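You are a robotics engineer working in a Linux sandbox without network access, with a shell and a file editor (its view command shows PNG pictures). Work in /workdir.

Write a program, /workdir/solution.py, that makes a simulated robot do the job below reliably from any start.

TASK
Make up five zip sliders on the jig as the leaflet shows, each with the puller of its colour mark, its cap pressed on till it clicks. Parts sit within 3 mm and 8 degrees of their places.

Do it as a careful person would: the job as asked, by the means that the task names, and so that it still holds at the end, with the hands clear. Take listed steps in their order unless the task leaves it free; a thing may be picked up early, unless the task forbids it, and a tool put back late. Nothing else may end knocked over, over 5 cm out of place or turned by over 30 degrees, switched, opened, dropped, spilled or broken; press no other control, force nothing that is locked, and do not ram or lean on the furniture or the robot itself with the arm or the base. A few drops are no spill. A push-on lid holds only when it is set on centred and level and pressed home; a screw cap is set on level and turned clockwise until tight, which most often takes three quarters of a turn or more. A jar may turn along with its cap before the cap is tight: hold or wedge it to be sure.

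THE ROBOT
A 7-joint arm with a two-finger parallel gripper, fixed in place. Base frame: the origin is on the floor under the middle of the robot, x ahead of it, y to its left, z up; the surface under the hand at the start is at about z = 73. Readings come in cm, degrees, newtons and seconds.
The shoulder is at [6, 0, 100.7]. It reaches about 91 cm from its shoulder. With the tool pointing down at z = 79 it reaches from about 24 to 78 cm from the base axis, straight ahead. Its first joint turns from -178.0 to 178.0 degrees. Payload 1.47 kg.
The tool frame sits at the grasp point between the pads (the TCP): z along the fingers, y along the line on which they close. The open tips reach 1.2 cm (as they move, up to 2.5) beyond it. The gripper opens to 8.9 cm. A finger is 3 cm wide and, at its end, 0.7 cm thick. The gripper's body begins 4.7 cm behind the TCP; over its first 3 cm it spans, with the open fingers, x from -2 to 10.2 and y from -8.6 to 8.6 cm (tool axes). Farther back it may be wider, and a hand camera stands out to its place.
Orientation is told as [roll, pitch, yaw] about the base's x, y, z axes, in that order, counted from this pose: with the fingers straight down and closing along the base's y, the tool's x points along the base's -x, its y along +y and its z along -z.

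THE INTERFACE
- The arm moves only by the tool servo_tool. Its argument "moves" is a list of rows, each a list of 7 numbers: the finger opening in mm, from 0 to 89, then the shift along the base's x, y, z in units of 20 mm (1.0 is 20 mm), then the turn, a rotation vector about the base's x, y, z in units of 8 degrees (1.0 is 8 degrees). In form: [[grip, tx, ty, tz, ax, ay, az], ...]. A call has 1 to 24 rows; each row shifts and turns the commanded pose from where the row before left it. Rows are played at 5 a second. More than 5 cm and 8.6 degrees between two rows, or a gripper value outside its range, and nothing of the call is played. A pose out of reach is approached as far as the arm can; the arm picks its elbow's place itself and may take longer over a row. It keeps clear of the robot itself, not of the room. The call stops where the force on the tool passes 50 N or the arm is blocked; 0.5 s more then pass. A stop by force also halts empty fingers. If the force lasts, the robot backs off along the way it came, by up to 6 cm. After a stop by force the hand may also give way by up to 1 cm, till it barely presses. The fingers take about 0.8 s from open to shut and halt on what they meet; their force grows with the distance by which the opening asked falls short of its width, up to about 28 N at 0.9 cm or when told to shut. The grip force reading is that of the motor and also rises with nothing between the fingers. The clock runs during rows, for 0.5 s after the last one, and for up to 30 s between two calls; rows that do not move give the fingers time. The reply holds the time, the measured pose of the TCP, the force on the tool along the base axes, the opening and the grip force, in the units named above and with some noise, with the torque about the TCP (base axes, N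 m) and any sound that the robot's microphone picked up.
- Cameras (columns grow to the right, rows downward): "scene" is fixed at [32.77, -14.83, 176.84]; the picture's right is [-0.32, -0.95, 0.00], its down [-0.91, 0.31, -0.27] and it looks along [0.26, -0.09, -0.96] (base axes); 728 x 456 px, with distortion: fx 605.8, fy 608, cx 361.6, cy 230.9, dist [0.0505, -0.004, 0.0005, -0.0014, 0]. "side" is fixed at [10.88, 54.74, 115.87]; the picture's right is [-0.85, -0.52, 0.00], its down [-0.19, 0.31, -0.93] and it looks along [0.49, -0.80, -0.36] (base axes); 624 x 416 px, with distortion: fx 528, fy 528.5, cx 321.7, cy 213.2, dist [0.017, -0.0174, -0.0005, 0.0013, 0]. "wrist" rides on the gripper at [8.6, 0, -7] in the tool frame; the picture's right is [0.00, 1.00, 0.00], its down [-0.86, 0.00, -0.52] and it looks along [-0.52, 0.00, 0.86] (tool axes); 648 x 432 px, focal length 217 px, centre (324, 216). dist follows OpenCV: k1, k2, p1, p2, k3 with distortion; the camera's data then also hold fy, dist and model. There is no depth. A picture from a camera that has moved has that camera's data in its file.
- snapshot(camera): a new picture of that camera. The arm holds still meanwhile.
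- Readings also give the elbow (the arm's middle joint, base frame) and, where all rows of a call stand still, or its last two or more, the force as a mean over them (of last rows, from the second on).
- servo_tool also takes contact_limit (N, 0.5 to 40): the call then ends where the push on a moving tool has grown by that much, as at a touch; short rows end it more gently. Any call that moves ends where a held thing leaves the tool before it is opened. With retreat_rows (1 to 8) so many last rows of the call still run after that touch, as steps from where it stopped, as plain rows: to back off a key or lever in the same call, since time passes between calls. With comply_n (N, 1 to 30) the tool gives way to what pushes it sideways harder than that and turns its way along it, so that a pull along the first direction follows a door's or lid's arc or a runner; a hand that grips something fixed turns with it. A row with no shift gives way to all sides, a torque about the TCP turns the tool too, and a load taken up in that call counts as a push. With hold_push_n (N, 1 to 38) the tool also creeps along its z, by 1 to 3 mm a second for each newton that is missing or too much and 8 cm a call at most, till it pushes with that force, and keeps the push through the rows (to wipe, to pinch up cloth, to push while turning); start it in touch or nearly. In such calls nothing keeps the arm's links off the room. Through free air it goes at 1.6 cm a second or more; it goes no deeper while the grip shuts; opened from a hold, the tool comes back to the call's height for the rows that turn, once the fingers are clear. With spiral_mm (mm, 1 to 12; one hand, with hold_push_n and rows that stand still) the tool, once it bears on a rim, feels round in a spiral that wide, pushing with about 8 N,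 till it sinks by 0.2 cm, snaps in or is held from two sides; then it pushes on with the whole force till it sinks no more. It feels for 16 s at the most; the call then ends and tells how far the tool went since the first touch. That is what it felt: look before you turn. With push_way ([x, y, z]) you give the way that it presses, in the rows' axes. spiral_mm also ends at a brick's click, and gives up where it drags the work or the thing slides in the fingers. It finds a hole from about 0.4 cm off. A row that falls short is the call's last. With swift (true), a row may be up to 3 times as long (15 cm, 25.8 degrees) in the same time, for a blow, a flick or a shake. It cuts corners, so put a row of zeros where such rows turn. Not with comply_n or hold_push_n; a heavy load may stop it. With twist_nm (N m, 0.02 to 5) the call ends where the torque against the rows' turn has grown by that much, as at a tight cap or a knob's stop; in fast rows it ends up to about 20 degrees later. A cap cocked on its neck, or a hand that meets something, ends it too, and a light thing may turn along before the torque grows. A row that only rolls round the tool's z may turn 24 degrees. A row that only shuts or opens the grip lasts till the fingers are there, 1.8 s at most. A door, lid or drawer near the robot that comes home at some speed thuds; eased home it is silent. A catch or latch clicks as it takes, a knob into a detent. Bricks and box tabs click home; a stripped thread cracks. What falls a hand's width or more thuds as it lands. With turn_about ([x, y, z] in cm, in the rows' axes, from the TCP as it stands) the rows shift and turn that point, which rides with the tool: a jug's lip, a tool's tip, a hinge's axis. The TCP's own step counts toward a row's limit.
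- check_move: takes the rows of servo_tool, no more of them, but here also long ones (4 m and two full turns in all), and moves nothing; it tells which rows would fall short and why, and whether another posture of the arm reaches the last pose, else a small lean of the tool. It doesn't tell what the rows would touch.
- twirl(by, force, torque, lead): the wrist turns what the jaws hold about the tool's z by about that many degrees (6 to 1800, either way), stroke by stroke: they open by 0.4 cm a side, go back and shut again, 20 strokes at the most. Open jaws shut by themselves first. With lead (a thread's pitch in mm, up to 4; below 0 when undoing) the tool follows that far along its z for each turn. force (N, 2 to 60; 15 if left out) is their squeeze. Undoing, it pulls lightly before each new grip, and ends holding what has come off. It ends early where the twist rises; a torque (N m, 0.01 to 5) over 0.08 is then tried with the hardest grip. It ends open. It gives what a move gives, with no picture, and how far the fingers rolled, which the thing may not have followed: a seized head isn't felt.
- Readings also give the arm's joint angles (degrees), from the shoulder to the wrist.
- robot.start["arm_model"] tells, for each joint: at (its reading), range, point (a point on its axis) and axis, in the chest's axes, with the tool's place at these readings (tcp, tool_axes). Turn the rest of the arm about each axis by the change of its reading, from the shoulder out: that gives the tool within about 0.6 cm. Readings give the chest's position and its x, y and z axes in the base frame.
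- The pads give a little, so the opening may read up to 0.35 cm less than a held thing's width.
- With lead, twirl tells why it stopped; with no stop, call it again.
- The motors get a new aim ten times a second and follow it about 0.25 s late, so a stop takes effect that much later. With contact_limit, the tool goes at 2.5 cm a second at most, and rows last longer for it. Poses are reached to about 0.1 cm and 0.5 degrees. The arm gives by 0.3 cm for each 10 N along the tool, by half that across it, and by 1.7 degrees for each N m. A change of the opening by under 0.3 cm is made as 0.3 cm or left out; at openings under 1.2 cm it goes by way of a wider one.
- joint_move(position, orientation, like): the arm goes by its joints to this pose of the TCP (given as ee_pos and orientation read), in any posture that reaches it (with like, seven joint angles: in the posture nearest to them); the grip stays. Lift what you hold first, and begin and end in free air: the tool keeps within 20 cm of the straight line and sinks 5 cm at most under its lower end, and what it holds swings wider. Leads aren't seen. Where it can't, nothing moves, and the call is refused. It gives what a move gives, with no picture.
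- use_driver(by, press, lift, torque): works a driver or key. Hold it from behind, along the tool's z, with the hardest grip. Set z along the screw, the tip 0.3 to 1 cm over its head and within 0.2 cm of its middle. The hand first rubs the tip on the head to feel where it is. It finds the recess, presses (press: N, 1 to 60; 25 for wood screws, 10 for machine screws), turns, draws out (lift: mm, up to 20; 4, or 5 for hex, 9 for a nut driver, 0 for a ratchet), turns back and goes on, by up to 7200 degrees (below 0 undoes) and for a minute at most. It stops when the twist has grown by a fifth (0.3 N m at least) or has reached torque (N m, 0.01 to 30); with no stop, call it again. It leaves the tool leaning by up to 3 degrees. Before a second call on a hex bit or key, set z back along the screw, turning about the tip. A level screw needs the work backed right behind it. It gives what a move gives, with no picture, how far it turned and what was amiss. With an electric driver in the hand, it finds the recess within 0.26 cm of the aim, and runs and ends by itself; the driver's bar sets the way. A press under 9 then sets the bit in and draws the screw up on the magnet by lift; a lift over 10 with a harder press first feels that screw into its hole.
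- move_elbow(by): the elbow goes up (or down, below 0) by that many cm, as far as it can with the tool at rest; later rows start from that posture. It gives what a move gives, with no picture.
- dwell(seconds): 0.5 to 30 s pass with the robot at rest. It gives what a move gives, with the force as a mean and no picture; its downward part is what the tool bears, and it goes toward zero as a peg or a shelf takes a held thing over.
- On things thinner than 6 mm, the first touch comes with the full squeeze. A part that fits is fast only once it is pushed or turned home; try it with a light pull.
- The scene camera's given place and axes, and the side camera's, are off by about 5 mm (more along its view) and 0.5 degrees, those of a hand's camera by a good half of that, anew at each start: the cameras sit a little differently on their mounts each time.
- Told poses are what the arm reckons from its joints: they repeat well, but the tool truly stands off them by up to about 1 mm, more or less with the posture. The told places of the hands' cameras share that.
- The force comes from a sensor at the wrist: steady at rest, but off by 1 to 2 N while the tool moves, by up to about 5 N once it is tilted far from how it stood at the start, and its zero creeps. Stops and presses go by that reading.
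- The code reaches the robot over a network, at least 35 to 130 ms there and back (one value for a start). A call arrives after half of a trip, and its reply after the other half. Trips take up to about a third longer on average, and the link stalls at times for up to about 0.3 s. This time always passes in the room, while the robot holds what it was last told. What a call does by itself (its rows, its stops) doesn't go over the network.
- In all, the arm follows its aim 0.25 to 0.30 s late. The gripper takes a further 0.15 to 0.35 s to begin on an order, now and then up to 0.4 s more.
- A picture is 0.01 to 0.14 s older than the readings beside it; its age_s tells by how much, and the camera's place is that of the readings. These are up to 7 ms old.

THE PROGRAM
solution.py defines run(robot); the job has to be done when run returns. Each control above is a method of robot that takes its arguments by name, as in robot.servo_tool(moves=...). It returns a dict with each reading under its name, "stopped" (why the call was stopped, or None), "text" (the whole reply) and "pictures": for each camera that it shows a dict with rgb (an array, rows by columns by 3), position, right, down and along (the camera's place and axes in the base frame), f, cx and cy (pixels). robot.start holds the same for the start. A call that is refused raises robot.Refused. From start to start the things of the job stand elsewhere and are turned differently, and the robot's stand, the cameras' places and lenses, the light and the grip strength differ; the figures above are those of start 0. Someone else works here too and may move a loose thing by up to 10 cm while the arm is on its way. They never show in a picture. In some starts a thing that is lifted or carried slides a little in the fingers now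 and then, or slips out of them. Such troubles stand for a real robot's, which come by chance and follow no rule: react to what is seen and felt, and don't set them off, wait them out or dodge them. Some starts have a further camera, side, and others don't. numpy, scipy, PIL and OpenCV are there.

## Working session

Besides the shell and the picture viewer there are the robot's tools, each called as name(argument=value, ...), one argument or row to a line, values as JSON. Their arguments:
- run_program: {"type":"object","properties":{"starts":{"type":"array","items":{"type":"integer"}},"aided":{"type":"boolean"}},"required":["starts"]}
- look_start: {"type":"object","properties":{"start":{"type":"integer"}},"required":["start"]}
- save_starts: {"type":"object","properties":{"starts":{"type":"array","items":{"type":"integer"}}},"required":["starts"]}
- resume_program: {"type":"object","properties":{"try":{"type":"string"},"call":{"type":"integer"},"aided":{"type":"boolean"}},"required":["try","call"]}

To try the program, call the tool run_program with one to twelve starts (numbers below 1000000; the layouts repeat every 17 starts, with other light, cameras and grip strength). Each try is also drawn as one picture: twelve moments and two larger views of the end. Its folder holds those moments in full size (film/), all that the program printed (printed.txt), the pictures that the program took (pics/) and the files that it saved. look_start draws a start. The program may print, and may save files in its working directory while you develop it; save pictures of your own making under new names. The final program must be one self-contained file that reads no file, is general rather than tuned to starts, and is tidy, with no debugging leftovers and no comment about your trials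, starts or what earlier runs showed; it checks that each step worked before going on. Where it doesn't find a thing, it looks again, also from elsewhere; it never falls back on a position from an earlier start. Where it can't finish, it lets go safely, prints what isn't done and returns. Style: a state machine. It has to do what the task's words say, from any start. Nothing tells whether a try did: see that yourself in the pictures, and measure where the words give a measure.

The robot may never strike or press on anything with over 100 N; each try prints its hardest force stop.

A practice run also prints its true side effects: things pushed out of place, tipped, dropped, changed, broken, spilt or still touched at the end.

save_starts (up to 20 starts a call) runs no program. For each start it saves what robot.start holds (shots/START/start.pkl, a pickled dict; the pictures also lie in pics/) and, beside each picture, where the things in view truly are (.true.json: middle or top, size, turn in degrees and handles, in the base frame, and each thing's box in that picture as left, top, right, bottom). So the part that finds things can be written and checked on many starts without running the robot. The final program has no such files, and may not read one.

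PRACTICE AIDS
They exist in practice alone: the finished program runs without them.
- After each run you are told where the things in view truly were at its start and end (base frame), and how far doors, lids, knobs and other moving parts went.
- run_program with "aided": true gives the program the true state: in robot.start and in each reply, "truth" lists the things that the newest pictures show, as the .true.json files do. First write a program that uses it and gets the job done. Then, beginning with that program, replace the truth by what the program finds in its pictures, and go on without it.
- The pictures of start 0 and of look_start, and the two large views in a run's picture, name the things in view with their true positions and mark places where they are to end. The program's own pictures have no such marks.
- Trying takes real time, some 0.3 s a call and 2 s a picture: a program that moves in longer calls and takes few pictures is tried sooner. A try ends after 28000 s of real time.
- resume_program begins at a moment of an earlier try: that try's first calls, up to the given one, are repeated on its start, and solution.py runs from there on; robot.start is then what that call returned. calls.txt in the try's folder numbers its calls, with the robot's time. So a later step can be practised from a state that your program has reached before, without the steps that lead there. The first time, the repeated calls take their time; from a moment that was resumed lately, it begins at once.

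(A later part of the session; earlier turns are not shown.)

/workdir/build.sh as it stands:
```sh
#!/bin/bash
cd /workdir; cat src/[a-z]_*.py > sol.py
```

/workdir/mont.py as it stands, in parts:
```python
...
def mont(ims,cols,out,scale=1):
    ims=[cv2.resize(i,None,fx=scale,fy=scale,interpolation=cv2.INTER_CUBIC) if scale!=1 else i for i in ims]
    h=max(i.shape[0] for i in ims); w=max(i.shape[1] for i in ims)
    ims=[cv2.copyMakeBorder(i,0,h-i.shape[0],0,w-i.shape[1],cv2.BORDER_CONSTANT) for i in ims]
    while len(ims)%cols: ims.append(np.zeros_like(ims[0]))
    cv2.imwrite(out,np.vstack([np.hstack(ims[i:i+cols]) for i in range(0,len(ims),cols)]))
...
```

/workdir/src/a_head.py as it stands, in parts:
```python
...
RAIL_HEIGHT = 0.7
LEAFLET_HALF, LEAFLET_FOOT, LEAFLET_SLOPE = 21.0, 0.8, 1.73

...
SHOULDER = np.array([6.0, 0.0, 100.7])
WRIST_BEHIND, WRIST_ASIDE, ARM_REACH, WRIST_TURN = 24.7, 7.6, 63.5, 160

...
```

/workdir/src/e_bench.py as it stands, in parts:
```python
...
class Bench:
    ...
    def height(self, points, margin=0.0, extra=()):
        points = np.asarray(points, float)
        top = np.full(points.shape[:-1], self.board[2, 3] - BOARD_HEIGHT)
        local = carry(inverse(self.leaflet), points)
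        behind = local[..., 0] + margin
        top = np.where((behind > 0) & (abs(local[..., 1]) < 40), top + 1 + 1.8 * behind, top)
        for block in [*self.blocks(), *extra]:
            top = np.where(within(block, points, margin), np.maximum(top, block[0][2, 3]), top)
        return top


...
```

```bash
cd /workdir; cat lib1.py; cat off.py; cat t12.py; cat tr.py; cat t4.py
```

```text
import numpy as np, cv2, pickle, math
from scipy.spatial.transform import Rotation as Rot
R0=np.diag([-1.,1.,-1.])
def tool_R(o): return Rot.from_euler('xyz',o,degrees=True).as_matrix()@R0
def rz(a): return Rot.from_euler('z',a,degrees=True).as_matrix()
def ry(a): return Rot.from_euler('y',a,degrees=True).as_matrix()
def rx(a): return Rot.from_euler('x',a,degrees=True).as_matrix()
def split(R,p):
    q=Rot.from_matrix(R@R0).as_quat(); yaw=2*math.degrees(math.atan2(q[2],q[3]))
    az=math.degrees(math.atan2(p[1],p[0]-6)); yaw=(yaw-az)%360+az
    return yaw,Rot.from_matrix(R@R0@rz(-yaw)).as_rotvec()
TIP=2.48
class Arm:
    def __init__(s,robot):
        s.r=robot; s.grip=min(89,robot.start.get('opening',8.9)*10); s.note(robot.start,'start')
    def note(s,l,tag):
        s.last=l; s.p=np.array(l['ee_pos'],float); s.R=tool_R(l['orientation'])
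        extra=[x for x in l['text'].split('\n') if x.split(':')[0] not in('t','ee_pos','orientation','contact_force','moment','opening','grip_force','joint angles','elbow','chest position','chest axes',"joints allow a turn about the tool's z of")]
        print(tag,l["t"],l['ee_pos'],l['orientation'],'F',l['contact_force'],'o',l['opening'],l['grip_force'],[e[:230] for e in extra] or "")
        return l
    def play(s,rows,tag='',**kw):
        for i in range(0,len(rows),24):
            l=s.note(s.r.servo_tool(moves=[[float(v) for v in r] for r in rows[i:i+24]],**kw),tag)
        return l
    def go(s,p,R=None,grip=None,step=4.5,still=0,**kw):
        if R is None: R=s.R
        if grip is not None: s.grip=grip
        p=np.array(p,float); y0,t0=split(s.R,s.p); y1,t1=split(R,p)
        n=max(1,int(math.ceil(max(np.linalg.norm(p-s.p)/step,(abs(y1-y0)+np.degrees(np.linalg.norm(t1-t0)))/8.2))))
        Rs=[Rot.from_rotvec(t0+(t1-t0)*k/n)*Rot.from_euler('z',y0+(y1-y0)*k/n,degrees=True) for k in range(n+1)]
        rows=[[s.grip,*((p-s.p)/n/2),*((Rs[k+1]*Rs[k].inv()).as_rotvec(degrees=True)/8)] for k in range(n)]
        return s.play(rows+[[s.grip,0,0,0,0,0,0]]*still,'go%s'%np.round(p,2),**kw)
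    def rel(s,d,n=1,still=0,**kw):
        return s.play([[s.grip,*(np.array(d)/n/2),0,0,0]]*n+[[s.grip,0,0,0,0,0,0]]*still,'rel%s'%list(d),**kw)
    def jaw(s,g,still=0):
        s.grip=g; return s.play([[g,0,0,0,0,0,0]]*(1+still),'jaw%g'%g)
    def snap(s,cam='wrist'):
        return s.r.snapshot(camera=cam)
    def home(s,p):
        az=math.degrees(math.atan2(p[1],p[0]-6))
        s.note(s.r.joint_move(position=[float(v) for v in p],orientation=[0,0,180],like=[az,0,0,105,0,70,az]),'home')
def D(yaw,pit=0): return rz(yaw)@ry(pit)@R0
def show(r,names):
    for t in r.get('truth',[]):
        if any(n in t['name'] for n in names) and 55<t['centre'][0]<66 and -37<t['centre'][1]<-8: print('   T',{k:v for k,v in t.items() if k not in('box','size')})
import pickle,glob,numpy as np,cv2
import sol as S
from scipy.spatial.transform import Rotation as Rot
from mont import mont
np.set_printoptions(precision=2,suppress=True,linewidth=170)
RUNS=sorted([r[5:] for r in glob.glob('runs/00[78]_start*')],key=lambda r:int(r.split('start')[1]))
def toolpose(p,o): return S.pose(p,Rot.from_euler('xyz',o,degrees=True).as_matrix()@np.diag([-1.,1,-1]))
def data(run,mount=np.eye(4),only=None):
    d=pickle.load(open(f'runs/{run}/data.pkl','rb')); out={'J':d['J'],'touch':d['touch'],'parts':[]}
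    for tag,pic,p,o in d['log']:
        if only and (tag if isinstance(tag,str) else 'part') not in only: continue
        v=S.View(pic,toolpose(p,o),8.87,mount)
        if isinstance(tag,str): out.setdefault(tag,[]).append(v)
        elif tag[1]['name'] not in('zip slider','slider cap'): continue
        elif out['parts'] and out['parts'][-1][0]==tag[1]: out['parts'][-1][1].append(v)
        else: out['parts'].append((tag[1],[v]))
    return out
def overlay(v,shape,place,half=45,z=3,txt='',gam=.75):
    u=v.project(place[:3,3]+place[:3,2]*.6); x0,y0=np.int32(u)-half
    im=cv2.getRectSubPix(np.uint8(255*(v.rgb[:,:,::-1]/255)**gam),(2*half+1,2*half+1),(float(x0+half),float(y0+half)))
    im=cv2.resize(im,None,fx=z,fy=z,interpolation=cv2.INTER_CUBIC)
    px,n,sh,pl=v.expect(shape,place)
    for p,a,b in zip(px,sh,pl):
        if max(abs(a),b)>.03: cv2.circle(im,tuple(np.int32(((p-(x0,y0)+.5)*z-.5)*8)),8,(0,0,255) if abs(a)>b else (255,0,255),-1,cv2.LINE_AA,3)
    cv2.putText(im,txt,(2,12),0,.42,(0,255,255)); return im
from off import *
import time,collections
from types import SimpleNamespace as NS
B=pickle.load(open('bench.pkl','rb'));D=pickle.load(open('crops.pkl','rb')); C=collections.Counter()
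try: FITS=pickle.load(open('fits2.pkl','rb'))
except: 
    FITS=[S.locate(tr['name'].split()[-1],near,V,S.Bench(B[r][0],B[r][2],B[r][3])) for r,i,tr,near,F,V in D]; pickle.dump(FITS,open('fits2.pkl','wb'))
for (r,i,tr,near,F,V),f in zip(D,FITS):
    j,m,b,l=B[r]; bench=S.Bench(j,b,l)
    obs=[(S.pose((*g.middle[:2],g.middle[2]+(1.4 if g.kind=='slider' else .7))),*[1.7 if g.kind=='slider' else 1.2]*2) for d,g in zip(D,FITS) if d[0]==r and g is not f and (f.kind=='slider' or g.kind=='cap')]
    t=time.time()
    if f.upright and S.fitting_grasp(f,bench,obs): C['direct']+=1; continue
    if f.flat and not f.upright and S.rolling_grasp(f,S.UP,bench,obs): C['roll']+=1; continue
    g=S.moving_grasp(f,bench,obs); C['move']+=1
    if g is None: print(r,i,f.kind,tr['tilt'],f.middle,'NONE'); continue
    fa,le=S.attitude(g.frame); off=S.inverse(g.frame)@f.place; ax=off[:3,g.grip.axis]; skew=S.angle(ax*np.sign(ax[1]),[0,1,0])
    off[:3,:3]=S.align(ax*np.sign(ax[1]),[0,1,0])@off[:3,:3]
    h=NS(kind=f.kind,grip=g.grip,offset=off,up=g.frame[2,:3]); pp=S.putting_pose(h,False,f.middle,bench,obs)
    c=S.carry(S.inverse(g.frame)@f.place,g.grip.faces.mean(0))
    print(r[9:].ljust(2),f.kind[:3],'T%d'%tr['tilt'],'ax',g.grip.axis,'face %.0f lean %.0f skew %.0f x %.1f depth %.2f'%(fa-S.bearing(f.middle),np.linalg.norm(le),skew,c[0],S.TIP-c[2]),'put',None if pp is None else '%.0f cm pitch %.0f tilt %.0f'%(S.apart(pp[:3,3],f.middle),np.linalg.norm(S.attitude(pp)[1]),S.angle((pp@off)[:3,2],S.UP)),'%.1fs'%(time.time()-t))
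print(C)
import json,glob
def truth(s):
    T={}
    for c in ('scene','wrist','side'):
        for t in json.load(open(f'shots/{s}/pics/000_{c}.true.json'))['things']:
            T[(t['name'],tuple(t['centre']))]=t
    return list(T.values())
if __name__=='__main__':
  for s in range(17):
    T=truth(s)
    print('---',s,len(T))
    for nm in ('jig','zip','cap','puller'):
        L=[t for t in T if nm in t['name']]
        print(' ',nm,' '.join((t['name'][:3] if nm=='puller' else '')+'(%.1f,%.1f,%.1f|%.0f%s)'%(*t['centre'],t['yaw'],(' T%d'%t['tilt'] if t['tilt'] else '')) for t in L))
    print('  other',[(t['name'],t['centre'],t['size']) for t in T if not any(n in t['name'] for n in ('jig','zip','cap','puller'))])
from off import *
import time
M=pickle.load(open('mounts.pkl','rb')); B={}; ims=[]
for r in RUNS:
    j,m=M[r]; d=data(r,only=('first','survey')); t=time.time()
    j0=S.find_jig(d['first'][0]); mt=S.match(S.JIG,j0,d['first'])
    V=d['first']+d['survey']
    for v in V: v.remount(m)
    b=S.find_board(V,j); l=S.find_leaflet(V[0],b)
    print(r[9:].ljust(2),j0[:3,3]-j[:3,3],round(S.heading(j0[:3,0]),1),round(mt,2),'board',b[:3,3]-j[:3,3],round(S.heading(b[:3,0]),2),round(S.match(S.BOARD,b,V),2),'leaf',l[:3,3]-j[:3,3],round(S.heading(l[:3,0]),1),round(time.time()-t,2))
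    B[r]=(j,m,b,l)
    if r[9:] in('2','8','10'):
        g=S.plan_grid(b@S.pose((0,0,.8)),22,46,8)
        for v in V[1:]:
            rgb,seen=v.flatten(g); rgb=cv2.GaussianBlur(rgb,(0,0),1)
            f=np.log(np.minimum(rgb[...,0],rgb[...,2])+12); th=cv2.morphologyEx(f,cv2.MORPH_TOPHAT,S.disc(29))
            s=-np.log((rgb.max(2)+12)/(rgb.min(2)+12)); ts=cv2.morphologyEx(s,cv2.MORPH_TOPHAT,S.disc(29))
            ims.append(np.uint8(np.clip(np.stack([ts*600,th*300,th*300],-1)*seen[...,None],0,255))[::-1,::-1])
pickle.dump(B,open('bench.pkl','wb'))
mont(ims,3,'v/a.png',.75)
```

View /workdir/start0/pics/000_scene.png

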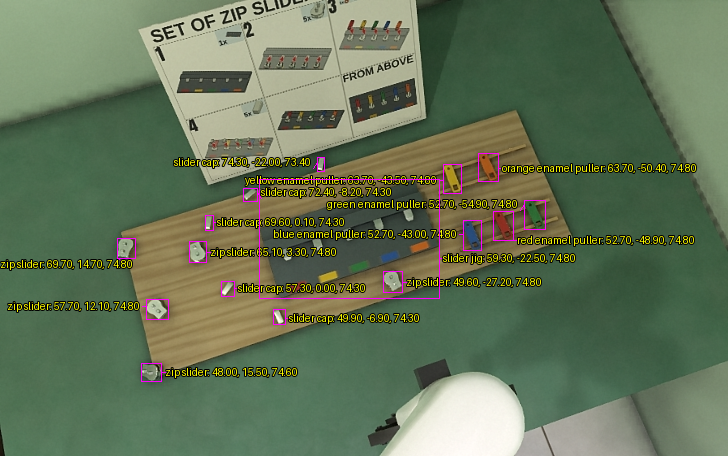

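```bash
cd /workdir; python - <<'E'
import re
p='src/a_head.py'; s=open(p).read()
s=s.replace("21.0, 0.8, 1.73","21.0, 0.62, 1.73").replace("63.5, 160","63.5, 168"); open(p,'w').write(s)
p='src/e_bench.py'; s=open(p).read()
s=s.replace("""        top = np.where((behind > 0) & (abs(local[..., 1]) < 40), top + 1 + 1.8 * behind, top)
""","""        top = np.where((behind > 0) & (abs(local[..., 1]) < LEAFLET_HALF + 0.3 + margin),
                       top + LEAFLET_FOOT + 0.1 + LEAFLET_SLOPE * np.minimum(behind, 16), top)
""")
open(p,'w').write(s)
E
./build.sh; python t4.py | cut -c1-170; cat t13.py; python t12.py
```

```text
1  [-0.31  0.34 -0.29] 0.1 0.79 board [ 0.7   0.04 -0.8 ] 0.09 0.88 leaf [17.63 -3.27 -1.08] -2.8 0.4
2  [-0.36  0.05 -0.38] -0.1 0.85 board [ 0.68  0.   -0.8 ] -0.02 0.92 leaf [17.8  -4.16 -1.08] 2.3 0.4
3  [ 0.2  -0.28  0.19] -0.0 0.79 board [ 0.67  0.02 -0.8 ] -0.03 0.91 leaf [17.7   1.85 -1.08] 1.8 0.44
4  [-0.2   0.04  0.34] 0.1 0.81 board [ 0.67  0.02 -0.8 ] -0.03 0.91 leaf [18.32  7.37 -1.08] -1.7 0.43
6  [0.19 0.06 0.36] -0.2 0.82 board [ 0.7   0.02 -0.8 ] 0.05 0.88 leaf [17.86 -2.15 -1.08] -0.3 0.41
7  [ 0.03  0.24 -0.1 ] -0.2 0.73 board [ 0.69  0.04 -0.8 ] -0.03 0.86 leaf [17.8   2.93 -1.08] -0.1 0.4
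8  [ 0.18 -0.14 -0.2 ] -0.4 0.79 board [ 0.68  0.03 -0.8 ] 0.04 0.89 leaf [17.07  1.27 -1.08] -0.3 0.44
9  [-0.23 -0.11 -0.36] 0.2 0.81 board [ 0.68 -0.01 -0.8 ] 0.03 0.89 leaf [18.23  3.65 -1.08] 2.1 0.43
10 [-0.52  0.28 -0.9 ] -0.1 0.8 board [ 0.66  0.01 -0.8 ] -0.02 0.88 leaf [16.98 -3.98 -1.08] 2.7 0.42
11 [0.32 0.07 0.48] -0.1 0.76 board [ 0.69  0.04 -0.8 ] -0.08 0.87 leaf [16.94 -1.56 -1.08] -1.0 0.41
12 [-0.05  0.24 -0.13] 0.2 0.74 board [ 0.7   0.02 -0.8 ] 0.09 0.84 leaf [18.08  3.02 -1.08] 3.1 0.41
13 [ 0.27  0.11 -0.87] 0.4 0.8 board [ 0.68  0.04 -0.8 ] 0.11 0.9 leaf [17.5  -3.33 -1.08] -0.5 0.4
14 [0.08 0.17 0.42] -0.2 0.79 board [ 0.67  0.   -0.8 ] 0.02 0.91 leaf [17.46 -0.03 -1.08] -0.0 0.42
15 [-0.33 -0.23 -0.66] -0.2 0.8 board [ 0.69  0.03 -0.8 ] 0.03 0.88 leaf [17.17  7.03 -1.08] -3.5 0.42
16 [0.17 0.23 0.02] 0.2 0.81 board [ 0.68  0.01 -0.8 ] 0.03 0.92 leaf [17.61 -1.31 -1.08] 4.6 0.4
from off import *
B=pickle.load(open('bench.pkl','rb'));D=pickle.load(open('crops.pkl','rb'));FITS=pickle.load(open('fits2.pkl','rb'))
for (r,i,tr,near,F,V),f in zip(D,FITS):
    if (r[9:],i) not in (('1',4),('2',8),('3',1),('6',2),('7',1),('8',0),('9',0),('11',2),('14',0)): continue
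    j,m,b,l=B[r]; bench=S.Bench(j,b,l); log=[]
    R,Cl=S.reachable,S.clearance
    S.reachable=lambda fr:True; g1=S.moving_grasp(f,bench,[]); S.reachable=R
    def cl(p,b,o,m=.4): return Cl(p,b,o,m) if m<.3 else 9
    S.clearance=cl; g2=S.moving_grasp(f,bench,[]); S.clearance=Cl
    print(r[9:],f.kind,'behind %.1f'%S.carry(S.inverse(l),f.middle)[0],'r %.1f'%S.apart(f.middle,S.SHOULDER),'axis %.0f'%S.heading(f.place[:3,0]))
    for g in g1,g2:
        if g:
            fa,le=S.attitude(g.frame); P=S.hand_points(g.grip.opening)[78:]; W=S.carry(g.frame,P); c=W[:,2]-bench.height(W,.4)
            print('   ',g.grip.axis,round(fa),le,R(g.frame),P[c.argmin()],c.min().round(1))
        else: print('    none')
import inspect
1  cap T0 ax 0 face 157 lean 8 skew 0 x 0.8 depth 0.20 put 18 cm pitch 8 tilt 0 0.6s
1  cap T0 ax 1 face 23 lean 16 skew 0 x -0.4 depth 0.03 put 20 cm pitch 16 tilt 0 0.5s
007_start1 4 slider 27 [65.15 40.65 74.26] NONE
1  sli T29 ax 1 face -32 lean 26 skew 0 x 0.0 depth 0.20 put 5 cm pitch 3 tilt 0 0.4s
2  cap T46 ax 0 face 140 lean 24 skew 8 x 1.2 depth 0.15 put 9 cm pitch 25 tilt 23 0.5s
2  sli T0 ax 1 face -10 lean 0 skew 0 x -0.0 depth 0.30 put 2 cm pitch 0 tilt 0 0.3s
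007_start2 8 cap 90 [45.91 24.25 73.51] NONE
2  sli T31 ax 1 face -34 lean 29 skew 0 x 0.0 depth 0.20 put 6 cm pitch 4 tilt 0 0.3s
007_start3 1 cap 180 [75.14  4.08 73.46] NONE
3  sli T17 ax 1 face 71 lean 16 skew 0 x 0.0 depth 0.25 put 13 cm pitch 1 tilt 0 0.3s
3  sli T18 ax 1 face 89 lean 19 skew 0 x 0.0 depth 0.25 put 4 cm pitch 1 tilt 0 0.4s
3  sli T24 ax 1 face -31 lean 25 skew 0 x 0.0 depth 0.25 put 7 cm pitch 1 tilt 0 0.4s
4  cap T0 ax 1 face 37 lean 0 skew 0 x -1.2 depth 0.28 put 4 cm pitch 0 tilt 0 0.5s
4  sli T27 ax 1 face 68 lean 19 skew 8 x -0.4 depth 0.10 put 10 cm pitch 2 tilt 0 0.4s
4  sli T18 ax 1 face 19 lean 16 skew 0 x -0.0 depth 0.25 put 5 cm pitch 2 tilt 0 0.4s
008_start6 2 slider 26 [73.86 10.19 74.13] NONE
6  sli T27 ax 1 face 77 lean 20 skew 8 x 0.0 depth 0.10 put 13 cm pitch 0 tilt 0 0.4s
008_start7 1 cap 0 [ 74.36 -12.12  73.51] NONE
7  sli T33 ax 1 face 82 lean 24 skew 8 x 0.0 depth 0.05 put 9 cm pitch 2 tilt 0 0.3s
7  cap T0 ax 0 face 42 lean 0 skew 0 x 0.4 depth 0.30 put 10 cm pitch 0 tilt 0 0.5s
007_start8 0 cap 180 [ 75.13 -20.03  73.5 ] NONE
8  cap T32 ax 1 face -7 lean 6 skew 8 x 0.0 depth -0.17 put 10 cm pitch 27 tilt 4 0.5s
8  sli T26 ax 1 face 63 lean 24 skew 0 x 0.4 depth 0.05 put 16 cm pitch 11 tilt 0 0.4s
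008_start9 0 cap 24 [ 74.03 -17.    73.86] NONE
9  sli T31 ax 1 face -42 lean 33 skew 0 x -0.4 depth 0.10 put 10 cm pitch 11 tilt 0 0.4s
9  sli T0 ax 1 face 10 lean 0 skew 0 x 0.0 depth 0.30 put 9 cm pitch 0 tilt 0 0.4s
9  sli T29 ax 1 face -74 lean 20 skew 8 x 0.0 depth 0.00 put 13 cm pitch 5 tilt 0 0.4s
10 cap T38 ax 1 face 69 lean 24 skew 8 x -0.0 depth 0.13 put 8 cm pitch 8 tilt 0 0.5s
10 sli T23 ax 1 face -75 lean 22 skew 0 x -0.0 depth 0.30 put 5 cm pitch 0 tilt 0 0.4s
10 sli T33 ax 1 face -64 lean 33 skew 0 x 0.4 depth -0.00 put 9 cm pitch 15 tilt 0 0.4s
11 cap T0 ax 0 face -89 lean 0 skew 0 x -0.0 depth 0.30 put 17 cm pitch 0 tilt 0 0.5s
008_start11 2 slider 29 [73.95 17.47 74.13] NONE
11 sli T0 ax 1 face 3 lean 0 skew 0 x -0.0 depth 0.30 put 18 cm pitch 0 tilt 0 0.4s
11 sli T21 ax 1 face 26 lean 19 skew 0 x -0.0 depth 0.20 put 5 cm pitch 3 tilt 0 0.4s
11 sli T26 ax 1 face 45 lean 27 skew 0 x 0.0 depth 0.25 put 9 cm pitch 2 tilt 0 0.3s
12 sli T0 ax 1 face -77 lean 8 skew 8 x -0.0 depth 0.10 put 29 cm pitch 0 tilt 0 0.4s
12 sli T21 ax 1 face -57 lean 23 skew 0 x -0.4 depth 0.20 put 21 cm pitch 5 tilt 0 0.3s
12 sli T20 ax 1 face 3 lean 19 skew 0 x -0.0 depth 0.25 put 4 cm pitch 1 tilt 0 0.4s
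13 cap T30 ax 1 face -2 lean 24 skew 0 x -1.2 depth 0.28 put 10 cm pitch 45 tilt 9 0.5s
13 sli T18 ax 1 face 50 lean 17 skew 0 x -0.0 depth 0.25 put 9 cm pitch 1 tilt 0 0.4s
13 sli T28 ax 1 face 85 lean 26 skew 0 x 0.0 depth 0.25 put 5 cm pitch 1 tilt 0 0.4s
13 cap T36 ax 1 face -59 lean 22 skew 8 x 0.0 depth 0.03 put 5 cm pitch 11 tilt 0 0.5s
13 sli T20 ax 1 face -28 lean 16 skew 0 x 0.4 depth 0.25 put 12 cm pitch 3 tilt 0 0.4s
13 sli T22 ax 1 face 34 lean 19 skew 0 x -0.0 depth 0.20 put 13 cm pitch 4 tilt 0 0.4s
008_start14 0 cap 25 [ 73.89 -18.71  73.98] NONE
14 sli T18 ax 1 face -45 lean 17 skew 0 x 0.0 depth 0.30 put 6 cm pitch 0 tilt 0 0.4s
14 cap T0 ax 1 face -43 lean 0 skew 0 x 1.2 depth 0.28 put 7 cm pitch 0 tilt 0 0.5s
15 cap T180 ax 0 face 73 lean 8 skew 0 x -0.8 depth 0.30 put 13 cm pitch 8 tilt 180 0.5s
15 sli T36 ax 1 face 13 lean 35 skew 0 x -0.4 depth 0.25 put 5 cm pitch 3 tilt 0 0.3s
15 sli T27 ax 1 face 13 lean 28 skew 0 x -0.0 depth 0.25 put 6 cm pitch 1 tilt 0 0.3s
16 cap T180 ax 0 face -9 lean 0 skew 0 x 0.4 depth 0.35 put 9 cm pitch 0 tilt 180 0.5s
Counter({'direct': 97, 'move': 51})
```

```bash
cd /workdir; cat collect1.py; cat t11.py; cat t14.py | head -40; head -30 runs/005_start0/printed.txt | cut -c1-260
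```

```text
import io,contextlib,json
def run(robot):
    log=[]
    with contextlib.redirect_stdout(io.StringIO()):
        a=Arm(robot); T={}
        def snap(tag,cam='wrist'):
            r=a.snap(cam); log.append((tag,r['pictures'][cam],a.last['ee_pos'],a.last['orientation']))
            for t in r['truth']: T[(t['name'],round(t['centre'][0]),round(t['centre'][1]))]=t
        for t in robot.start['truth']: T[(t['name'],round(t['centre'][0]),round(t['centre'][1]))]=t
        g=[t for t in T.values() if 'green' in t['name']][0]['centre']; J=np.array([g[0]+6.6,g[1]+32.4,74.7])
        def cam(c,R): a.go(np.array(c)-R@[8.6,0,-7],R,still=1)
        a.home([45,-5,102])
        cam([58,-5,112],D(180,28)); snap('first')
        for dy in (32,8,-22):
            cam([J[0]+4,J[1]+dy,98],D(180,20)); snap('survey')
        for yaw,dx,dy,z in ((180,3,0,92),(110,1,-5,87),(250,1,5,87),(180,2,0,86)):
            cam(J+[dx,dy,z-74.7],D(yaw)); snap('cal')
        a.go(J+[-3,0,3.3],D(180),grip=10,still=3); l=a.rel([0,0,-1.5],15,contact_limit=2); touch=l['ee_pos']; a.rel([0,0,3]); a.jaw(89)
        cam(J+[-1,-26,11.5],D(180)); snap('pul')
        cam(J+[9,-25,11.5],D(180)); snap('pul')
        parts=sorted([t for t in T.values() if t['name'] in ('zip slider','slider cap')],key=lambda t:math.atan2(t['centre'][1]-J[1]+15,t['centre'][0]-J[0]-1) if t['centre'][1]>J[1]-15 else 0)
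        for i,t in enumerate(parts):
            P=np.array(t['centre']); az=math.degrees(math.atan2(P[1],P[0]-6))
            for o,l in ((3.5,-5),(-1,0),(3.5,5)):
                c=P+rz(az)@[o,l,0]; c[2]=85.6
                cam(c,D(180+az)); snap(('part',t))
        a.rel([-4,0,8],2)
    pickle.dump(dict(log=log,J=J,touch=touch),open('data.pkl','wb'))
    print(len(parts),touch)
from off import *
import tr as TR
B=pickle.load(open('bench.pkl','rb'));D=pickle.load(open('crops.pkl','rb')); E=[];ims=[];H=[]
for r,i,tr,near,F,V in D:
    j,m,b,l=B[r]; kind=tr['name'].split()[-1]; f=S.locate(kind,near,V,S.Bench(j,b,l)); P=f.place
    o=S.locate('cap' if kind=='slider' else 'slider',near,V,S.Bench(j,b,l)); H.append((kind,f.match,f.merit,o.match,o.merit))
    if kind=='slider':
        if f.flat!=(tr['tilt']==0): print('slider flat?',r,i)
        continue
    hol=[S.hollowness(P,s,V) for s in(1,-1)]
    if tr['tilt']==0: E.append([f.merit,f.match,max(hol)])
    if tr['tilt'] or not f.upright: print(r[9:].ljust(2),i,'T',tr['tilt'],'|',round(S.angle(P[:3,2],S.UP)),f.flat,f.middle-tr['centre'],'%.1f %.2f'%(f.merit,f.match),np.array(hol))
print(np.median(E,0),np.min(E,0),np.max(E,0))
for k in('slider','cap'): a=np.array([h[1:] for h in H if h[0]==k]); print(k,a.min(0),a.max(0),(a[:,0]-a[:,2]).min(),(a[:,1]-a[:,3]).min())
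for r in RUNS:
    j,m,b,l=B[r]; d=data(r,m,only=('pul','survey','cal','first')); bench=S.Bench(j,b,l); marks=S.mark_colours(d['survey']+d['cal'][:1],bench)
    T={t['name'].split()[0]:t for t in TR.truth(int(r[9:])) if 'puller' in t['name']}; out=[]
    for n,name in enumerate('red yellow green blue orange'.split()):
        sp=[x for v in d['survey']+d['first'] for x in S.puller_spots(v,bench,(b,25,49),marks,n)]
        c=np.array(T[name]['centre']); good=[x for x in sp if S.apart(x[0],c)<2]; bad=[(*(x[0]-j[:3,3])[:2].round().tolist(),round(x[1])) for x in sp if S.apart(x[0],c)>=2]
        near=np.average([x[0] for x in good],0,[x[1] for x in good]); V=d['pul'][(n in(1,4)):][:1]+d['survey'][2:]
        f=S.locate('puller',near,V,bench); col=S.colour_of(S.carry(f.place,S.lattice(np.linspace(-.8,1.3,5),[-.4,0,.4],[.4])),V)
        out.append('%d%s %.2f %.2f %.0f %.2f%s'%(len(good),bad or '',S.apart(f.middle,c),f.middle[2]-c[2],S.heading(f.place[:3,0]),f.match,'' if S.likest(col,marks)==n else ' COL'))
    print(r[9:].ljust(2),' | '.join(out))
print(marks)
from off import *
B=pickle.load(open('bench.pkl','rb'));ims=[]
for r,i in (('007_start3',1),('007_start8',0),('008_start6',2),('008_start11',2),('008_start9',0),('007_start2',8)):
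    j,m,b,l=B[r]; tr,V=data(r,m,only=('part',))['parts'][i]; c=np.array(tr['centre'])
    for v in (V[1],V[2]):
        g=S.plan_grid(S.pose((c[0],c[1],73.05)),5,6.5,32); im=np.uint8(255*(v.flatten(g)[0]/255)**.7)[:,:,::-1].copy()
        d=S.carry(S.inverse(l),g)[...,0]; im[(abs(d)<.02)]=(0,0,255)
        im[S.within((b,13,37.5),g,.02)&~S.within((b,13,37.5),g,-.02)]=(255,0,0)
        im=im[::-1,::-1].copy(); cv2.putText(im,r[9:],(3,15),0,.5,(0,0,255)); ims.append(im)
mont(ims,4,'v/a.png')
import tr as TR
print([t for t in TR.truth(3) if 'leaf' in t['name']][:1])
start 0.0 [28.42, -23.63, 100.23] [0.0, 0.1, 0.1] F [0.0, 0.0, 0.0] o 8.87 0.1  
home 4.0 [45.02, -19.98, 94.97] [0.1, 0.1, -179.9] F [0.0, 0.0, 0.0] o 8.87 0.1  
go[ 49.58 -27.13  80.  ] 8.8 [49.67, -27.11, 80.09] [0.1, 0.0, 11.1] F [0.0, -0.1, 0.1] o 1.6 0.0  
go[ 49.58 -27.13  77.88] 9.8 [49.53, -27.22, 77.87] [0.1, 0.0, 11.1] F [0.0, 0.1, -0.1] o 1.6 0.0  
rel[0, 0, -1] 12.0 [49.55, -27.18, 77.34] [0.1, 0.0, 11.1] F [0.1, 0.4, 0.4] o 1.6 0.8 stopped in row 8: the force on the tool changed by as much as was asked; the commanded pose now lies on the row's line, as far along as the tool got ["stopped in row 8: the 
rel[0, 0, 0.08] 12.8 [49.57, -27.19, 77.45] [0.1, 0.0, 11.1] F [0.1, 0.2, 0.0] o 1.6 0.0  
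jaw0 14.4 [49.56, -27.18, 77.45] [-0.2, -0.4, 11.1] F [0.1, 0.0, 0.0] o 0.47 26.6  ['mean force: [0.12, -0.03, 0.04]']
rel[0, 0, 3] 15.5 [49.49, -27.17, 80.44] [0.0, -0.1, 11.0] F [0.0, -0.1, 0.0] o 0.47 26.3  
go[ 56.35 -22.4   79.08] 20.4 [56.5, -22.37, 79.19] [-0.1, 0.0, 179.7] F [0.5, 0.0, -0.1] o 0.47 26.6  
go[ 56.55 -22.4   78.58] 21.2 [56.5, -22.37, 78.57] [-0.1, 0.1, -179.9] F [-0.1, 0.1, -0.2] o 0.47 26.6  
rel[0, 0, -1] 23.0 [56.54, -22.39, 78.3] [-0.1, 0.0, -179.9] F [0.1, 0.1, 0.0] o 0.47 26.3 stopped in row 5: the force on the tool changed by as much as was asked; the commanded pose now lies on the row's line, as far along as the tool got ["stopped in row 5: 
rel[0, 0, 0.04] 23.8 [56.53, -22.39, 78.3] [-0.1, 0.0, -179.9] F [0.0, 0.0, -0.1] o 0.47 26.2  
   T {'name': 'zip slider', 'centre': [56.5, -22.5, 75.6], 'yaw': -90.0, 'tilt': 0, 'foot_top_z': [74.7, 76.5]}
go[ 56.95 -22.4   78.3 ] 24.9 [56.9, -22.38, 78.27] [-0.1, 0.0, -179.9] F [0.0, 0.2, -0.1] o 0.47 26.3  
rel[0.25, 0, 0] 26.0 [57.15, -22.36, 78.28] [-0.1, 0.0, -179.9] F [-0.1, 0.1, 0.1] o 0.47 26.4  
rel[0.25, 0, 0] 27.0 [57.41, -22.34, 78.27] [-0.1, 0.0, -179.9] F [-0.1, 0.0, 0.0] o 0.47 26.5  
rel[0.25, 0, 0] 28.1 [57.69, -22.39, 78.25] [0.0, 0.0, -179.9] F [-0.2, -0.4, 0.3] o 0.47 26.4  
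rel[0.25, 0, 0] 29.1 [57.93, -22.39, 78.25] [-0.1, 0.1, -179.9] F [0.2, -0.8, -0.1] o 0.47 27.1  
rel[0.25, 0, 0] 30.1 [58.13, -22.38, 78.27] [-0.1, 0.0, -179.9] F [-0.1, -1.1, -0.2] o 0.47 26.6  
rel[0.25, 0, 0] 31.2 [58.44, -22.38, 78.27] [-0.1, 0.0, -179.8] F [0.0, -0.4, 0.5] o 0.47 26.1  
rel[0.25, 0, 0] 32.2 [58.66, -22.36, 78.26] [-0.1, 0.0, -179.9] F [0.0, -0.6, -0.1] o 0.47 26.5  
rel[0.25, 0, 0] 33.2 [58.9, -22.37, 78.29] [-0.1, 0.0, -179.9] F [-0.1, -1.0, -0.1] o 0.47 26.1  
rel[0.25, 0, 0] 34.3 [59.12, -22.39, 78.25] [-0.1, -0.2, -179.9] F [-2.2, 0.0, 0.8] o 0.47 26.5  
rel[0.25, 0, 0] 35.3 [59.14, -22.4, 78.24] [-0.2, -0.5, -179.9] F [-7.2, 1.1, 2.7] o 0.47 27.2  
rel[0.25, 0, 0] 36.3 [59.17, -22.4, 78.25] [-0.3, -0.8, -180.0] F [-11.1, 1.2, 3.5] o 0.47 26.5  
rel[0.25, 0, 0] 37.4 [59.35, -22.44, 78.25] [-0.2, -0.9, 180.0] F [-11.8, 0.8, 4.0] o 0.47 26.6  
   T {'name': 'zip slider', 'centre': [59.2, -22.5, 75.6], 'yaw': -90.0, 'tilt': 1, 'foot_top_z': [74.7, 76.5]}
rel[-0.15, 0, 0] 38.7 [59.35, -22.44, 78.25] [-0.2, -0.6, 180.0] F [-10.3, 0.9, 4.4] o 0.47 26.7  ['mean force: [-10.42, 0.99, 4.51]']
rel[-0.1, 0, 0] 39.9 [59.35, -22.44, 78.25] [-0.2, -0.5, 180.0] F [-7.2, -0.1, 1.6] o 0.47 26.9  ['mean force: [-7.25, -0.09, 1.68]']
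jaw14 41.6 [59.35, -22.44, 78.25] [-0.2, -0.5, 180.0] F [0.1, 0.0, -0.1] o 1.41 0.0  ['mean force: [-0.32, -0.05, -0.06]']
```

```bash
cd /workdir; cat t8.py | head -40; echo ------; cat t9.py | head -40; echo -----; cat t3.py | head -40; grep -h -o "\['[^]]*\]$" runs/00[2-6]_start0/printed.txt | sed 's/[0-9.-]\+/N/g' | sort | uniq -c | sort -rn | head -20 | cut -c1-420
```

```text
from off import *
B=pickle.load(open('bench.pkl','rb')); res=pickle.load(open('fits.pkl','rb')); ims=[]
want=[('007_start1',2),('007_start1',3),('008_start9',1),('008_start14',1),('007_start2',8),('008_start9',2)]
for r,i,tr,near,F,t in res:
    if (r,i) not in want: continue
    j,m,b,l=B[r]; V=data(r,m,only=('part',))['parts'][i][1]; kind=tr['name'].split()[-1]
    P=[f for f in F if f[2] and f[3]==('upright' if not tr['tilt'] else 'on its side')][0][1]
    ims+=[overlay(v,S.SHAPES[kind],P,half=34 if kind=='cap' else 45,z=4 if kind=='cap' else 3) for v in V]
    ims+=[overlay(v,S.Shape(1),P,half=34 if kind=='cap' else 45,z=4 if kind=='cap' else 3,gam=1) if 0 else cv2.resize(cv2.getRectSubPix(np.uint8(v.rgb[:,:,::-1]),(69,69),tuple(map(float,np.int32(v.project(P[:3,3]+P[:3,2]*.6))))),None,fx=4,fy=4,interpolation=cv2.INTER_CUBIC) for v in V]
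mont(ims,6,'v/a.png')
------
from off import *
B=pickle.load(open('bench.pkl','rb')); res=pickle.load(open('fits.pkl','rb'))
def crop(v,P):
    u=np.int32(v.project(P[:3,3]))-70; u=np.maximum(u,0); sl=np.s_[u[1]:u[1]+140,u[0]:u[0]+140]
    v.rgb=v.rgb[sl].copy(); v.metal=v.metal[sl].copy(); v.clear=v.clear[sl].copy(); v.centre=v.centre-u; return v
D=[];last=None
for r,i,tr,near,F,t in res:
    if r!=last: j,m,b,l=B[r]; d=data(r,m,only=('part',)); last=r
    D.append((r,i,tr,near,F,[crop(v,F[0][1]) for v in d['parts'][i][1]]))
pickle.dump(D,open('crops.pkl','wb'))
-----
from off import *
import time
M={};ims=[]
for r in RUNS:
    d=data(r,only=('cal','first','survey','pul')); V=d['cal']
    j=S.pose(d['J']); j[2,3]=d['touch'][2]-S.TIP; t=time.time()
    j=S.refine(S.JIG,j,V[:1],S.LEVEL,(14,10,8,6,4))
    j1,m=S.refine(S.JIG,j,V,S.LEVEL,(14,12,10,8,6,4,3,2,2),mount=np.eye(4))
    out=[]
    for W in (V,V+d['survey']):
        j1,m=S.refine(S.JIG,j1,W,S.LEVEL,(5,4,3,2,2),mount=m)
        v=d['pul'][0]; v.remount(m)
        sc=40; g=S.lattice([1.5],np.arange(-7,7,1/sc),np.arange(2.5,-1,-1/sc)).reshape(14*sc,-1,3).transpose(1,0,2)
        im,_=v.flatten(S.carry(v.hand,g)); gy=im.max(2)
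        res=[]
        for sg in(1,-1):
            col=(abs(g[0,:,1]-sg*4.75)<.12); pr=gy[:,col].mean(1); dd=pr[:-4]-pr[4:]; k=dd.argmax(); w=np.maximum(dd-.5*dd[k],0)*(abs(np.arange(len(dd))-k)<6); z=(w*g[2:-2,0,2]).sum()/w.sum()
            row=(abs(g[:,0,2]-(z-.5))<.25); pr=gy[row].mean(0); dd=sg*(pr[4:]-pr[:-4])*(abs(g[0,2:-2,1]-sg*5.2)<.5); k=dd.argmax(); w=np.maximum(dd-.5*dd[k],0)*(abs(np.arange(len(dd))-k)<6); y=(w*g[0,2:-2,1]).sum()/w.sum()
            res.append((y,z))
        res=np.array(res); out.append('yaw %5.2f ymid %5.2f half %5.2f z %5.2f dz %5.2f'%(S.heading(j1[:3,0]),res[:,0].mean(),(res[0,0]-res[1,0])/2,res[:,1].mean(),res[0,1]-res[1,1]))
    ims.append(np.uint8(im[:,:,::-1]))
    print(r[9:].ljust(2),j1[:3,3],' | '.join(out),m[:3,3])
    M[r]=(j1,m)
pickle.dump(M,open('mounts.pkl','wb'))
mont(ims[:6],2,'v/a.png',1.2)
```

```bash
cd /workdir; ls runs/005_start0/pics runs/006_start0/pics | head -60; sed -n 30,200p runs/005_start0/printed.txt | cut -c1-170 | grep -v "^rel\[0.25" | head -70; cat mont.py
```

```text
runs/005_start0/pics:
000_scene.json
000_scene.png
000_side.json
000_side.png
000_wrist.json
000_wrist.png
005_wrist.json
005_wrist.png
010_wrist.json
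010_wrist.png
012_wrist.json
012_wrist.png
016_wrist.json
016_wrist.png
019_wrist.json
019_wrist.png
036_wrist.json
036_wrist.png
042_wrist.json
042_wrist.png
047_wrist.json
047_wrist.png
050_wrist.json
050_wrist.png
054_wrist.json
054_wrist.png
056_wrist.json
056_wrist.png
060_wrist.json
060_wrist.png
063_wrist.json
063_wrist.png
067_wrist.json
067_wrist.png
070_wrist.json
070_wrist.png
086_wrist.json
086_wrist.png
089_wrist.json
089_wrist.png
093_wrist.json
093_wrist.png

runs/006_start0/pics:
128_wrist.json
128_wrist.png
jaw14 41.6 [59.35, -22.44, 78.25] [-0.2, -0.5, 180.0] F [0.1, 0.0, -0.1] o 1.41 0.0  ['mean force: [-0.32, -0.05, -0.06]']
rel[0, 0, 3] 42.4 [59.62, -22.35, 81.28] [0.0, -0.1, 180.0] F [0.3, 0.1, -0.1] o 1.41 0.0  
   T {'name': 'zip slider', 'centre': [59.2, -22.5, 75.6], 'yaw': -90.0, 'tilt': 0, 'foot_top_z': [74.7, 76.5]}
go[ 59.62 -22.35  83.28] 43.4 [59.65, -22.29, 83.26] [0.0, -0.1, 180.0] F [0.2, 0.0, 0.0] o 1.41 0.0  
go[ 53.32 -54.8   80.  ] 45.8 [53.2, -54.82, 80.01] [-0.1, 0.2, -177.9] F [0.0, -0.2, -0.2] o 2.79 0.0  
go[ 53.32 -54.8   76.78] 46.7 [53.39, -54.8, 77.06] [0.0, 0.0, -178.0] F [-0.5, -0.3, 3.7] o 2.79 0.0  
jaw0 49.0 [53.49, -54.73, 77.1] [0.0, 0.1, -177.9] F [-0.1, 0.9, 4.6] o 1.6 27.7  ['mean force: [-0.46, 0.92, 4.6]']
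rel[0, 0, 3] 49.8 [53.41, -54.68, 79.51] [0.1, -0.2, -177.9] F [0.2, 0.0, -1.0] o 1.6 27.7  
go[ 62.28 -22.4   80.5 ] 52.4 [62.35, -22.49, 80.71] [0.1, -0.1, -179.9] F [0.1, -0.1, -0.2] o 1.6 27.8  
go[ 62.28 -22.4   79.08] 53.2 [62.33, -22.49, 79.11] [-0.1, 0.0, -180.0] F [0.1, -0.2, -0.1] o 1.6 27.8  
rel[0, 0, -1.5] 55.6 [62.27, -22.38, 78.15] [-0.2, 0.0, 180.0] F [0.1, -0.1, 0.3] o 1.6 27.2 stopped in row 9: the force on the tool changed by as much as was asked; the 
   T {'name': 'green enamel puller', 'centre': [61.5, -22.5, 75.9], 'yaw': -90.0, 'tilt': 0, 'foot_top_z': [75.7, 76.1]}
   T {'name': 'zip slider', 'centre': [59.2, -22.5, 75.6], 'yaw': -90.0, 'tilt': 0, 'foot_top_z': [74.7, 76.5]}
jaw24 57.3 [62.27, -22.38, 78.15] [-0.2, 0.0, 180.0] F [0.1, -0.2, 0.2] o 2.39 0.0  ['mean force: [0.09, -0.14, 0.16]']
rel[0, 0, 3] 58.3 [62.25, -22.42, 81.19] [-0.1, 0.0, 180.0] F [0.1, -0.1, 0.0] o 2.39 0.0  
   T {'name': 'green enamel puller', 'centre': [61.5, -22.5, 75.9], 'yaw': -90.0, 'tilt': 0, 'foot_top_z': [75.7, 76.1]}
   T {'name': 'zip slider', 'centre': [59.2, -22.5, 75.6], 'yaw': -90.0, 'tilt': 0, 'foot_top_z': [74.7, 76.5]}
go[49.92 -6.82 81.  ] 60.0 [49.9, -6.75, 80.91] [0.0, 0.1, -173.2] F [0.4, 0.2, 0.1] o 2.13 0.0  
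go[49.92 -6.82 76.53] 60.9 [50.0, -6.87, 76.58] [0.0, 0.0, -173.2] F [0.1, 0.0, -0.1] o 2.13 0.1  
jaw0 62.8 [49.96, -6.86, 76.55] [0.0, 0.1, -173.0] F [0.1, 0.0, 0.2] o 1.01 28.1  ['mean force: [0.02, -0.01, 0.15]']
rel[0, 0, 3] 63.6 [50.01, -6.87, 79.56] [0.0, 0.2, -173.1] F [0.0, 0.1, 0.0] o 1.01 27.1  
go[ 59.29 -22.4   81.  ] 65.3 [59.29, -22.51, 81.06] [-0.2, -0.2, -179.6] F [0.0, 0.1, 0.1] o 1.01 27.8  
go[ 59.29 -22.4   79.43] 67.0 [59.39, -22.37, 79.48] [-0.1, 0.1, 179.8] F [-0.1, 0.0, -0.1] o 1.01 27.9  
rel[0, 0, -0.15] 68.9 [59.23, -22.32, 79.22] [-0.1, 0.0, 179.8] F [-0.1, 0.0, 0.2] o 1.01 27.9  
rel[0, 0, -0.15] 70.0 [59.24, -22.31, 79.14] [-0.1, 0.1, 179.8] F [0.1, 0.0, 0.1] o 1.01 28.2  
rel[0, 0, -0.15] 71.0 [59.26, -22.33, 78.96] [0.0, 0.1, 179.8] F [0.3, -0.4, 1.0] o 1.01 27.9  
rel[0, 0, -0.15] 72.0 [59.28, -22.35, 78.94] [0.0, 0.1, 179.8] F [-0.9, 0.0, 3.7] o 1.01 28.1  
rel[0, 0, -0.15] 73.1 [59.31, -22.37, 78.94] [0.0, 0.1, 179.8] F [-1.6, 0.4, 5.5] o 1.01 27.8  
rel[0, 0, -0.15] 74.1 [59.31, -22.37, 78.94] [0.0, 0.2, 179.8] F [-1.3, 0.4, 6.7] o 1.01 28.1  
rel[0, 0, -0.15] 75.2 [59.33, -22.38, 78.94] [0.0, 0.2, 179.8] F [-2.8, 1.0, 10.0] o 1.01 27.8  
rel[0, 0, -0.15] 76.2 [59.36, -22.39, 78.93] [0.0, 0.1, 179.8] F [-3.5, 1.3, 11.6] o 1.01 27.5  
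rel[0, 0, -0.15] 77.2 [59.39, -22.41, 78.95] [0.0, 0.1, 179.8] F [-5.0, 1.9, 15.0] o 1.01 27.3  
rel[0, 0, -0.15] 78.3 [59.39, -22.42, 78.94] [0.1, 0.2, 179.8] F [-4.4, 1.7, 16.0] o 1.01 27.9  
rel[0, 0, -0.15] 79.3 [59.4, -22.44, 78.93] [0.1, 0.1, 179.8] F [-5.0, 2.1, 17.8] o 1.01 28.0  
rel[0, 0, -0.15] 80.3 [59.42, -22.45, 78.91] [0.5, 0.1, 179.6] F [-7.1, 2.1, 21.1] o 1.01 28.2  
   T {'name': 'green enamel puller', 'centre': [61.6, -22.4, 75.9], 'yaw': -92.0, 'tilt': 0, 'foot_top_z': [75.7, 76.1]}
   T {'name': 'zip slider', 'centre': [59.2, -22.5, 75.6], 'yaw': -91.0, 'tilt': 0, 'foot_top_z': [74.7, 76.5]}
   T {'name': 'slider cap', 'centre': [59.4, -22.5, 76.7], 'yaw': 90.0, 'tilt': 1, 'foot_top_z': [76.2, 77.2]}
jaw20 82.8 [59.42, -22.43, 78.72] [0.1, 0.1, 179.8] F [0.0, 0.1, 0.3] o 1.99 0.1  ['mean force: [0.02, -0.02, 0.51]', 'heard: snap']
rel[0, 0, 3] 83.6 [59.22, -22.33, 80.55] [0.1, 0.1, 179.8] F [0.0, 0.0, 0.3] o 1.99 0.0  
   T {'name': 'green enamel puller', 'centre': [61.6, -22.4, 75.9], 'yaw': -92.0, 'tilt': 0, 'foot_top_z': [75.7, 76.1]}
   T {'name': 'zip slider', 'centre': [59.2, -22.5, 75.6], 'yaw': -91.0, 'tilt': 0, 'foot_top_z': [74.7, 76.5]}
   T {'name': 'slider cap', 'centre': [59.3, -22.5, 76.6], 'yaw': 90.0, 'tilt': 0, 'foot_top_z': [76.1, 77.0]}
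go[ 59.22 -22.33  84.55] 86.9 [59.26, -22.37, 84.67] [0.0, -25.1, 99.7] F [0.1, 0.2, 0.0] o 1.99 0.1  
go[ 57.63 -17.41  78.29] 88.6 [57.61, -17.39, 78.24] [0.2, -24.9, 100.2] F [0.1, 0.0, 0.0] o 8.87 0.1  
rel[0, 0, 8] 89.8 [57.64, -17.31, 86.18] [0.2, -24.8, 100.1] F [-0.2, -0.1, -0.4] o 8.87 0.0  
import sys,cv2,numpy as np
def mont(ims,cols,out,scale=1):
    ims=[cv2.resize(i,None,fx=scale,fy=scale,interpolation=cv2.INTER_CUBIC) if scale!=1 else i for i in ims]
    h=max(i.shape[0] for i in ims); w=max(i.shape[1] for i in ims)
    ims=[cv2.copyMakeBorder(i,0,h-i.shape[0],0,w-i.shape[1],cv2.BORDER_CONSTANT) for i in ims]
    while len(ims)%cols: ims.append(np.zeros_like(ims[0]))
    cv2.imwrite(out,np.vstack([np.hstack(ims[i:i+cols]) for i in range(0,len(ims),cols)]))
if __name__=='__main__':
    out,cols,scale=sys.argv[1],int(sys.argv[2]),float(sys.argv[3])
    mont([cv2.imread(f) for f in sys.argv[4:]],cols,out,scale)
```

```bash
cd /workdir; python - <<'E'
import cv2
from mont import mont
ims=[cv2.imread(f'runs/005_start0/pics/{n}_wrist.png')[130:330,214:434] for n in ('012','016','042','050','054','060','067','070')]
mont(ims,4,'v/a.png',1.6)
E
```

```text
(no output)
```

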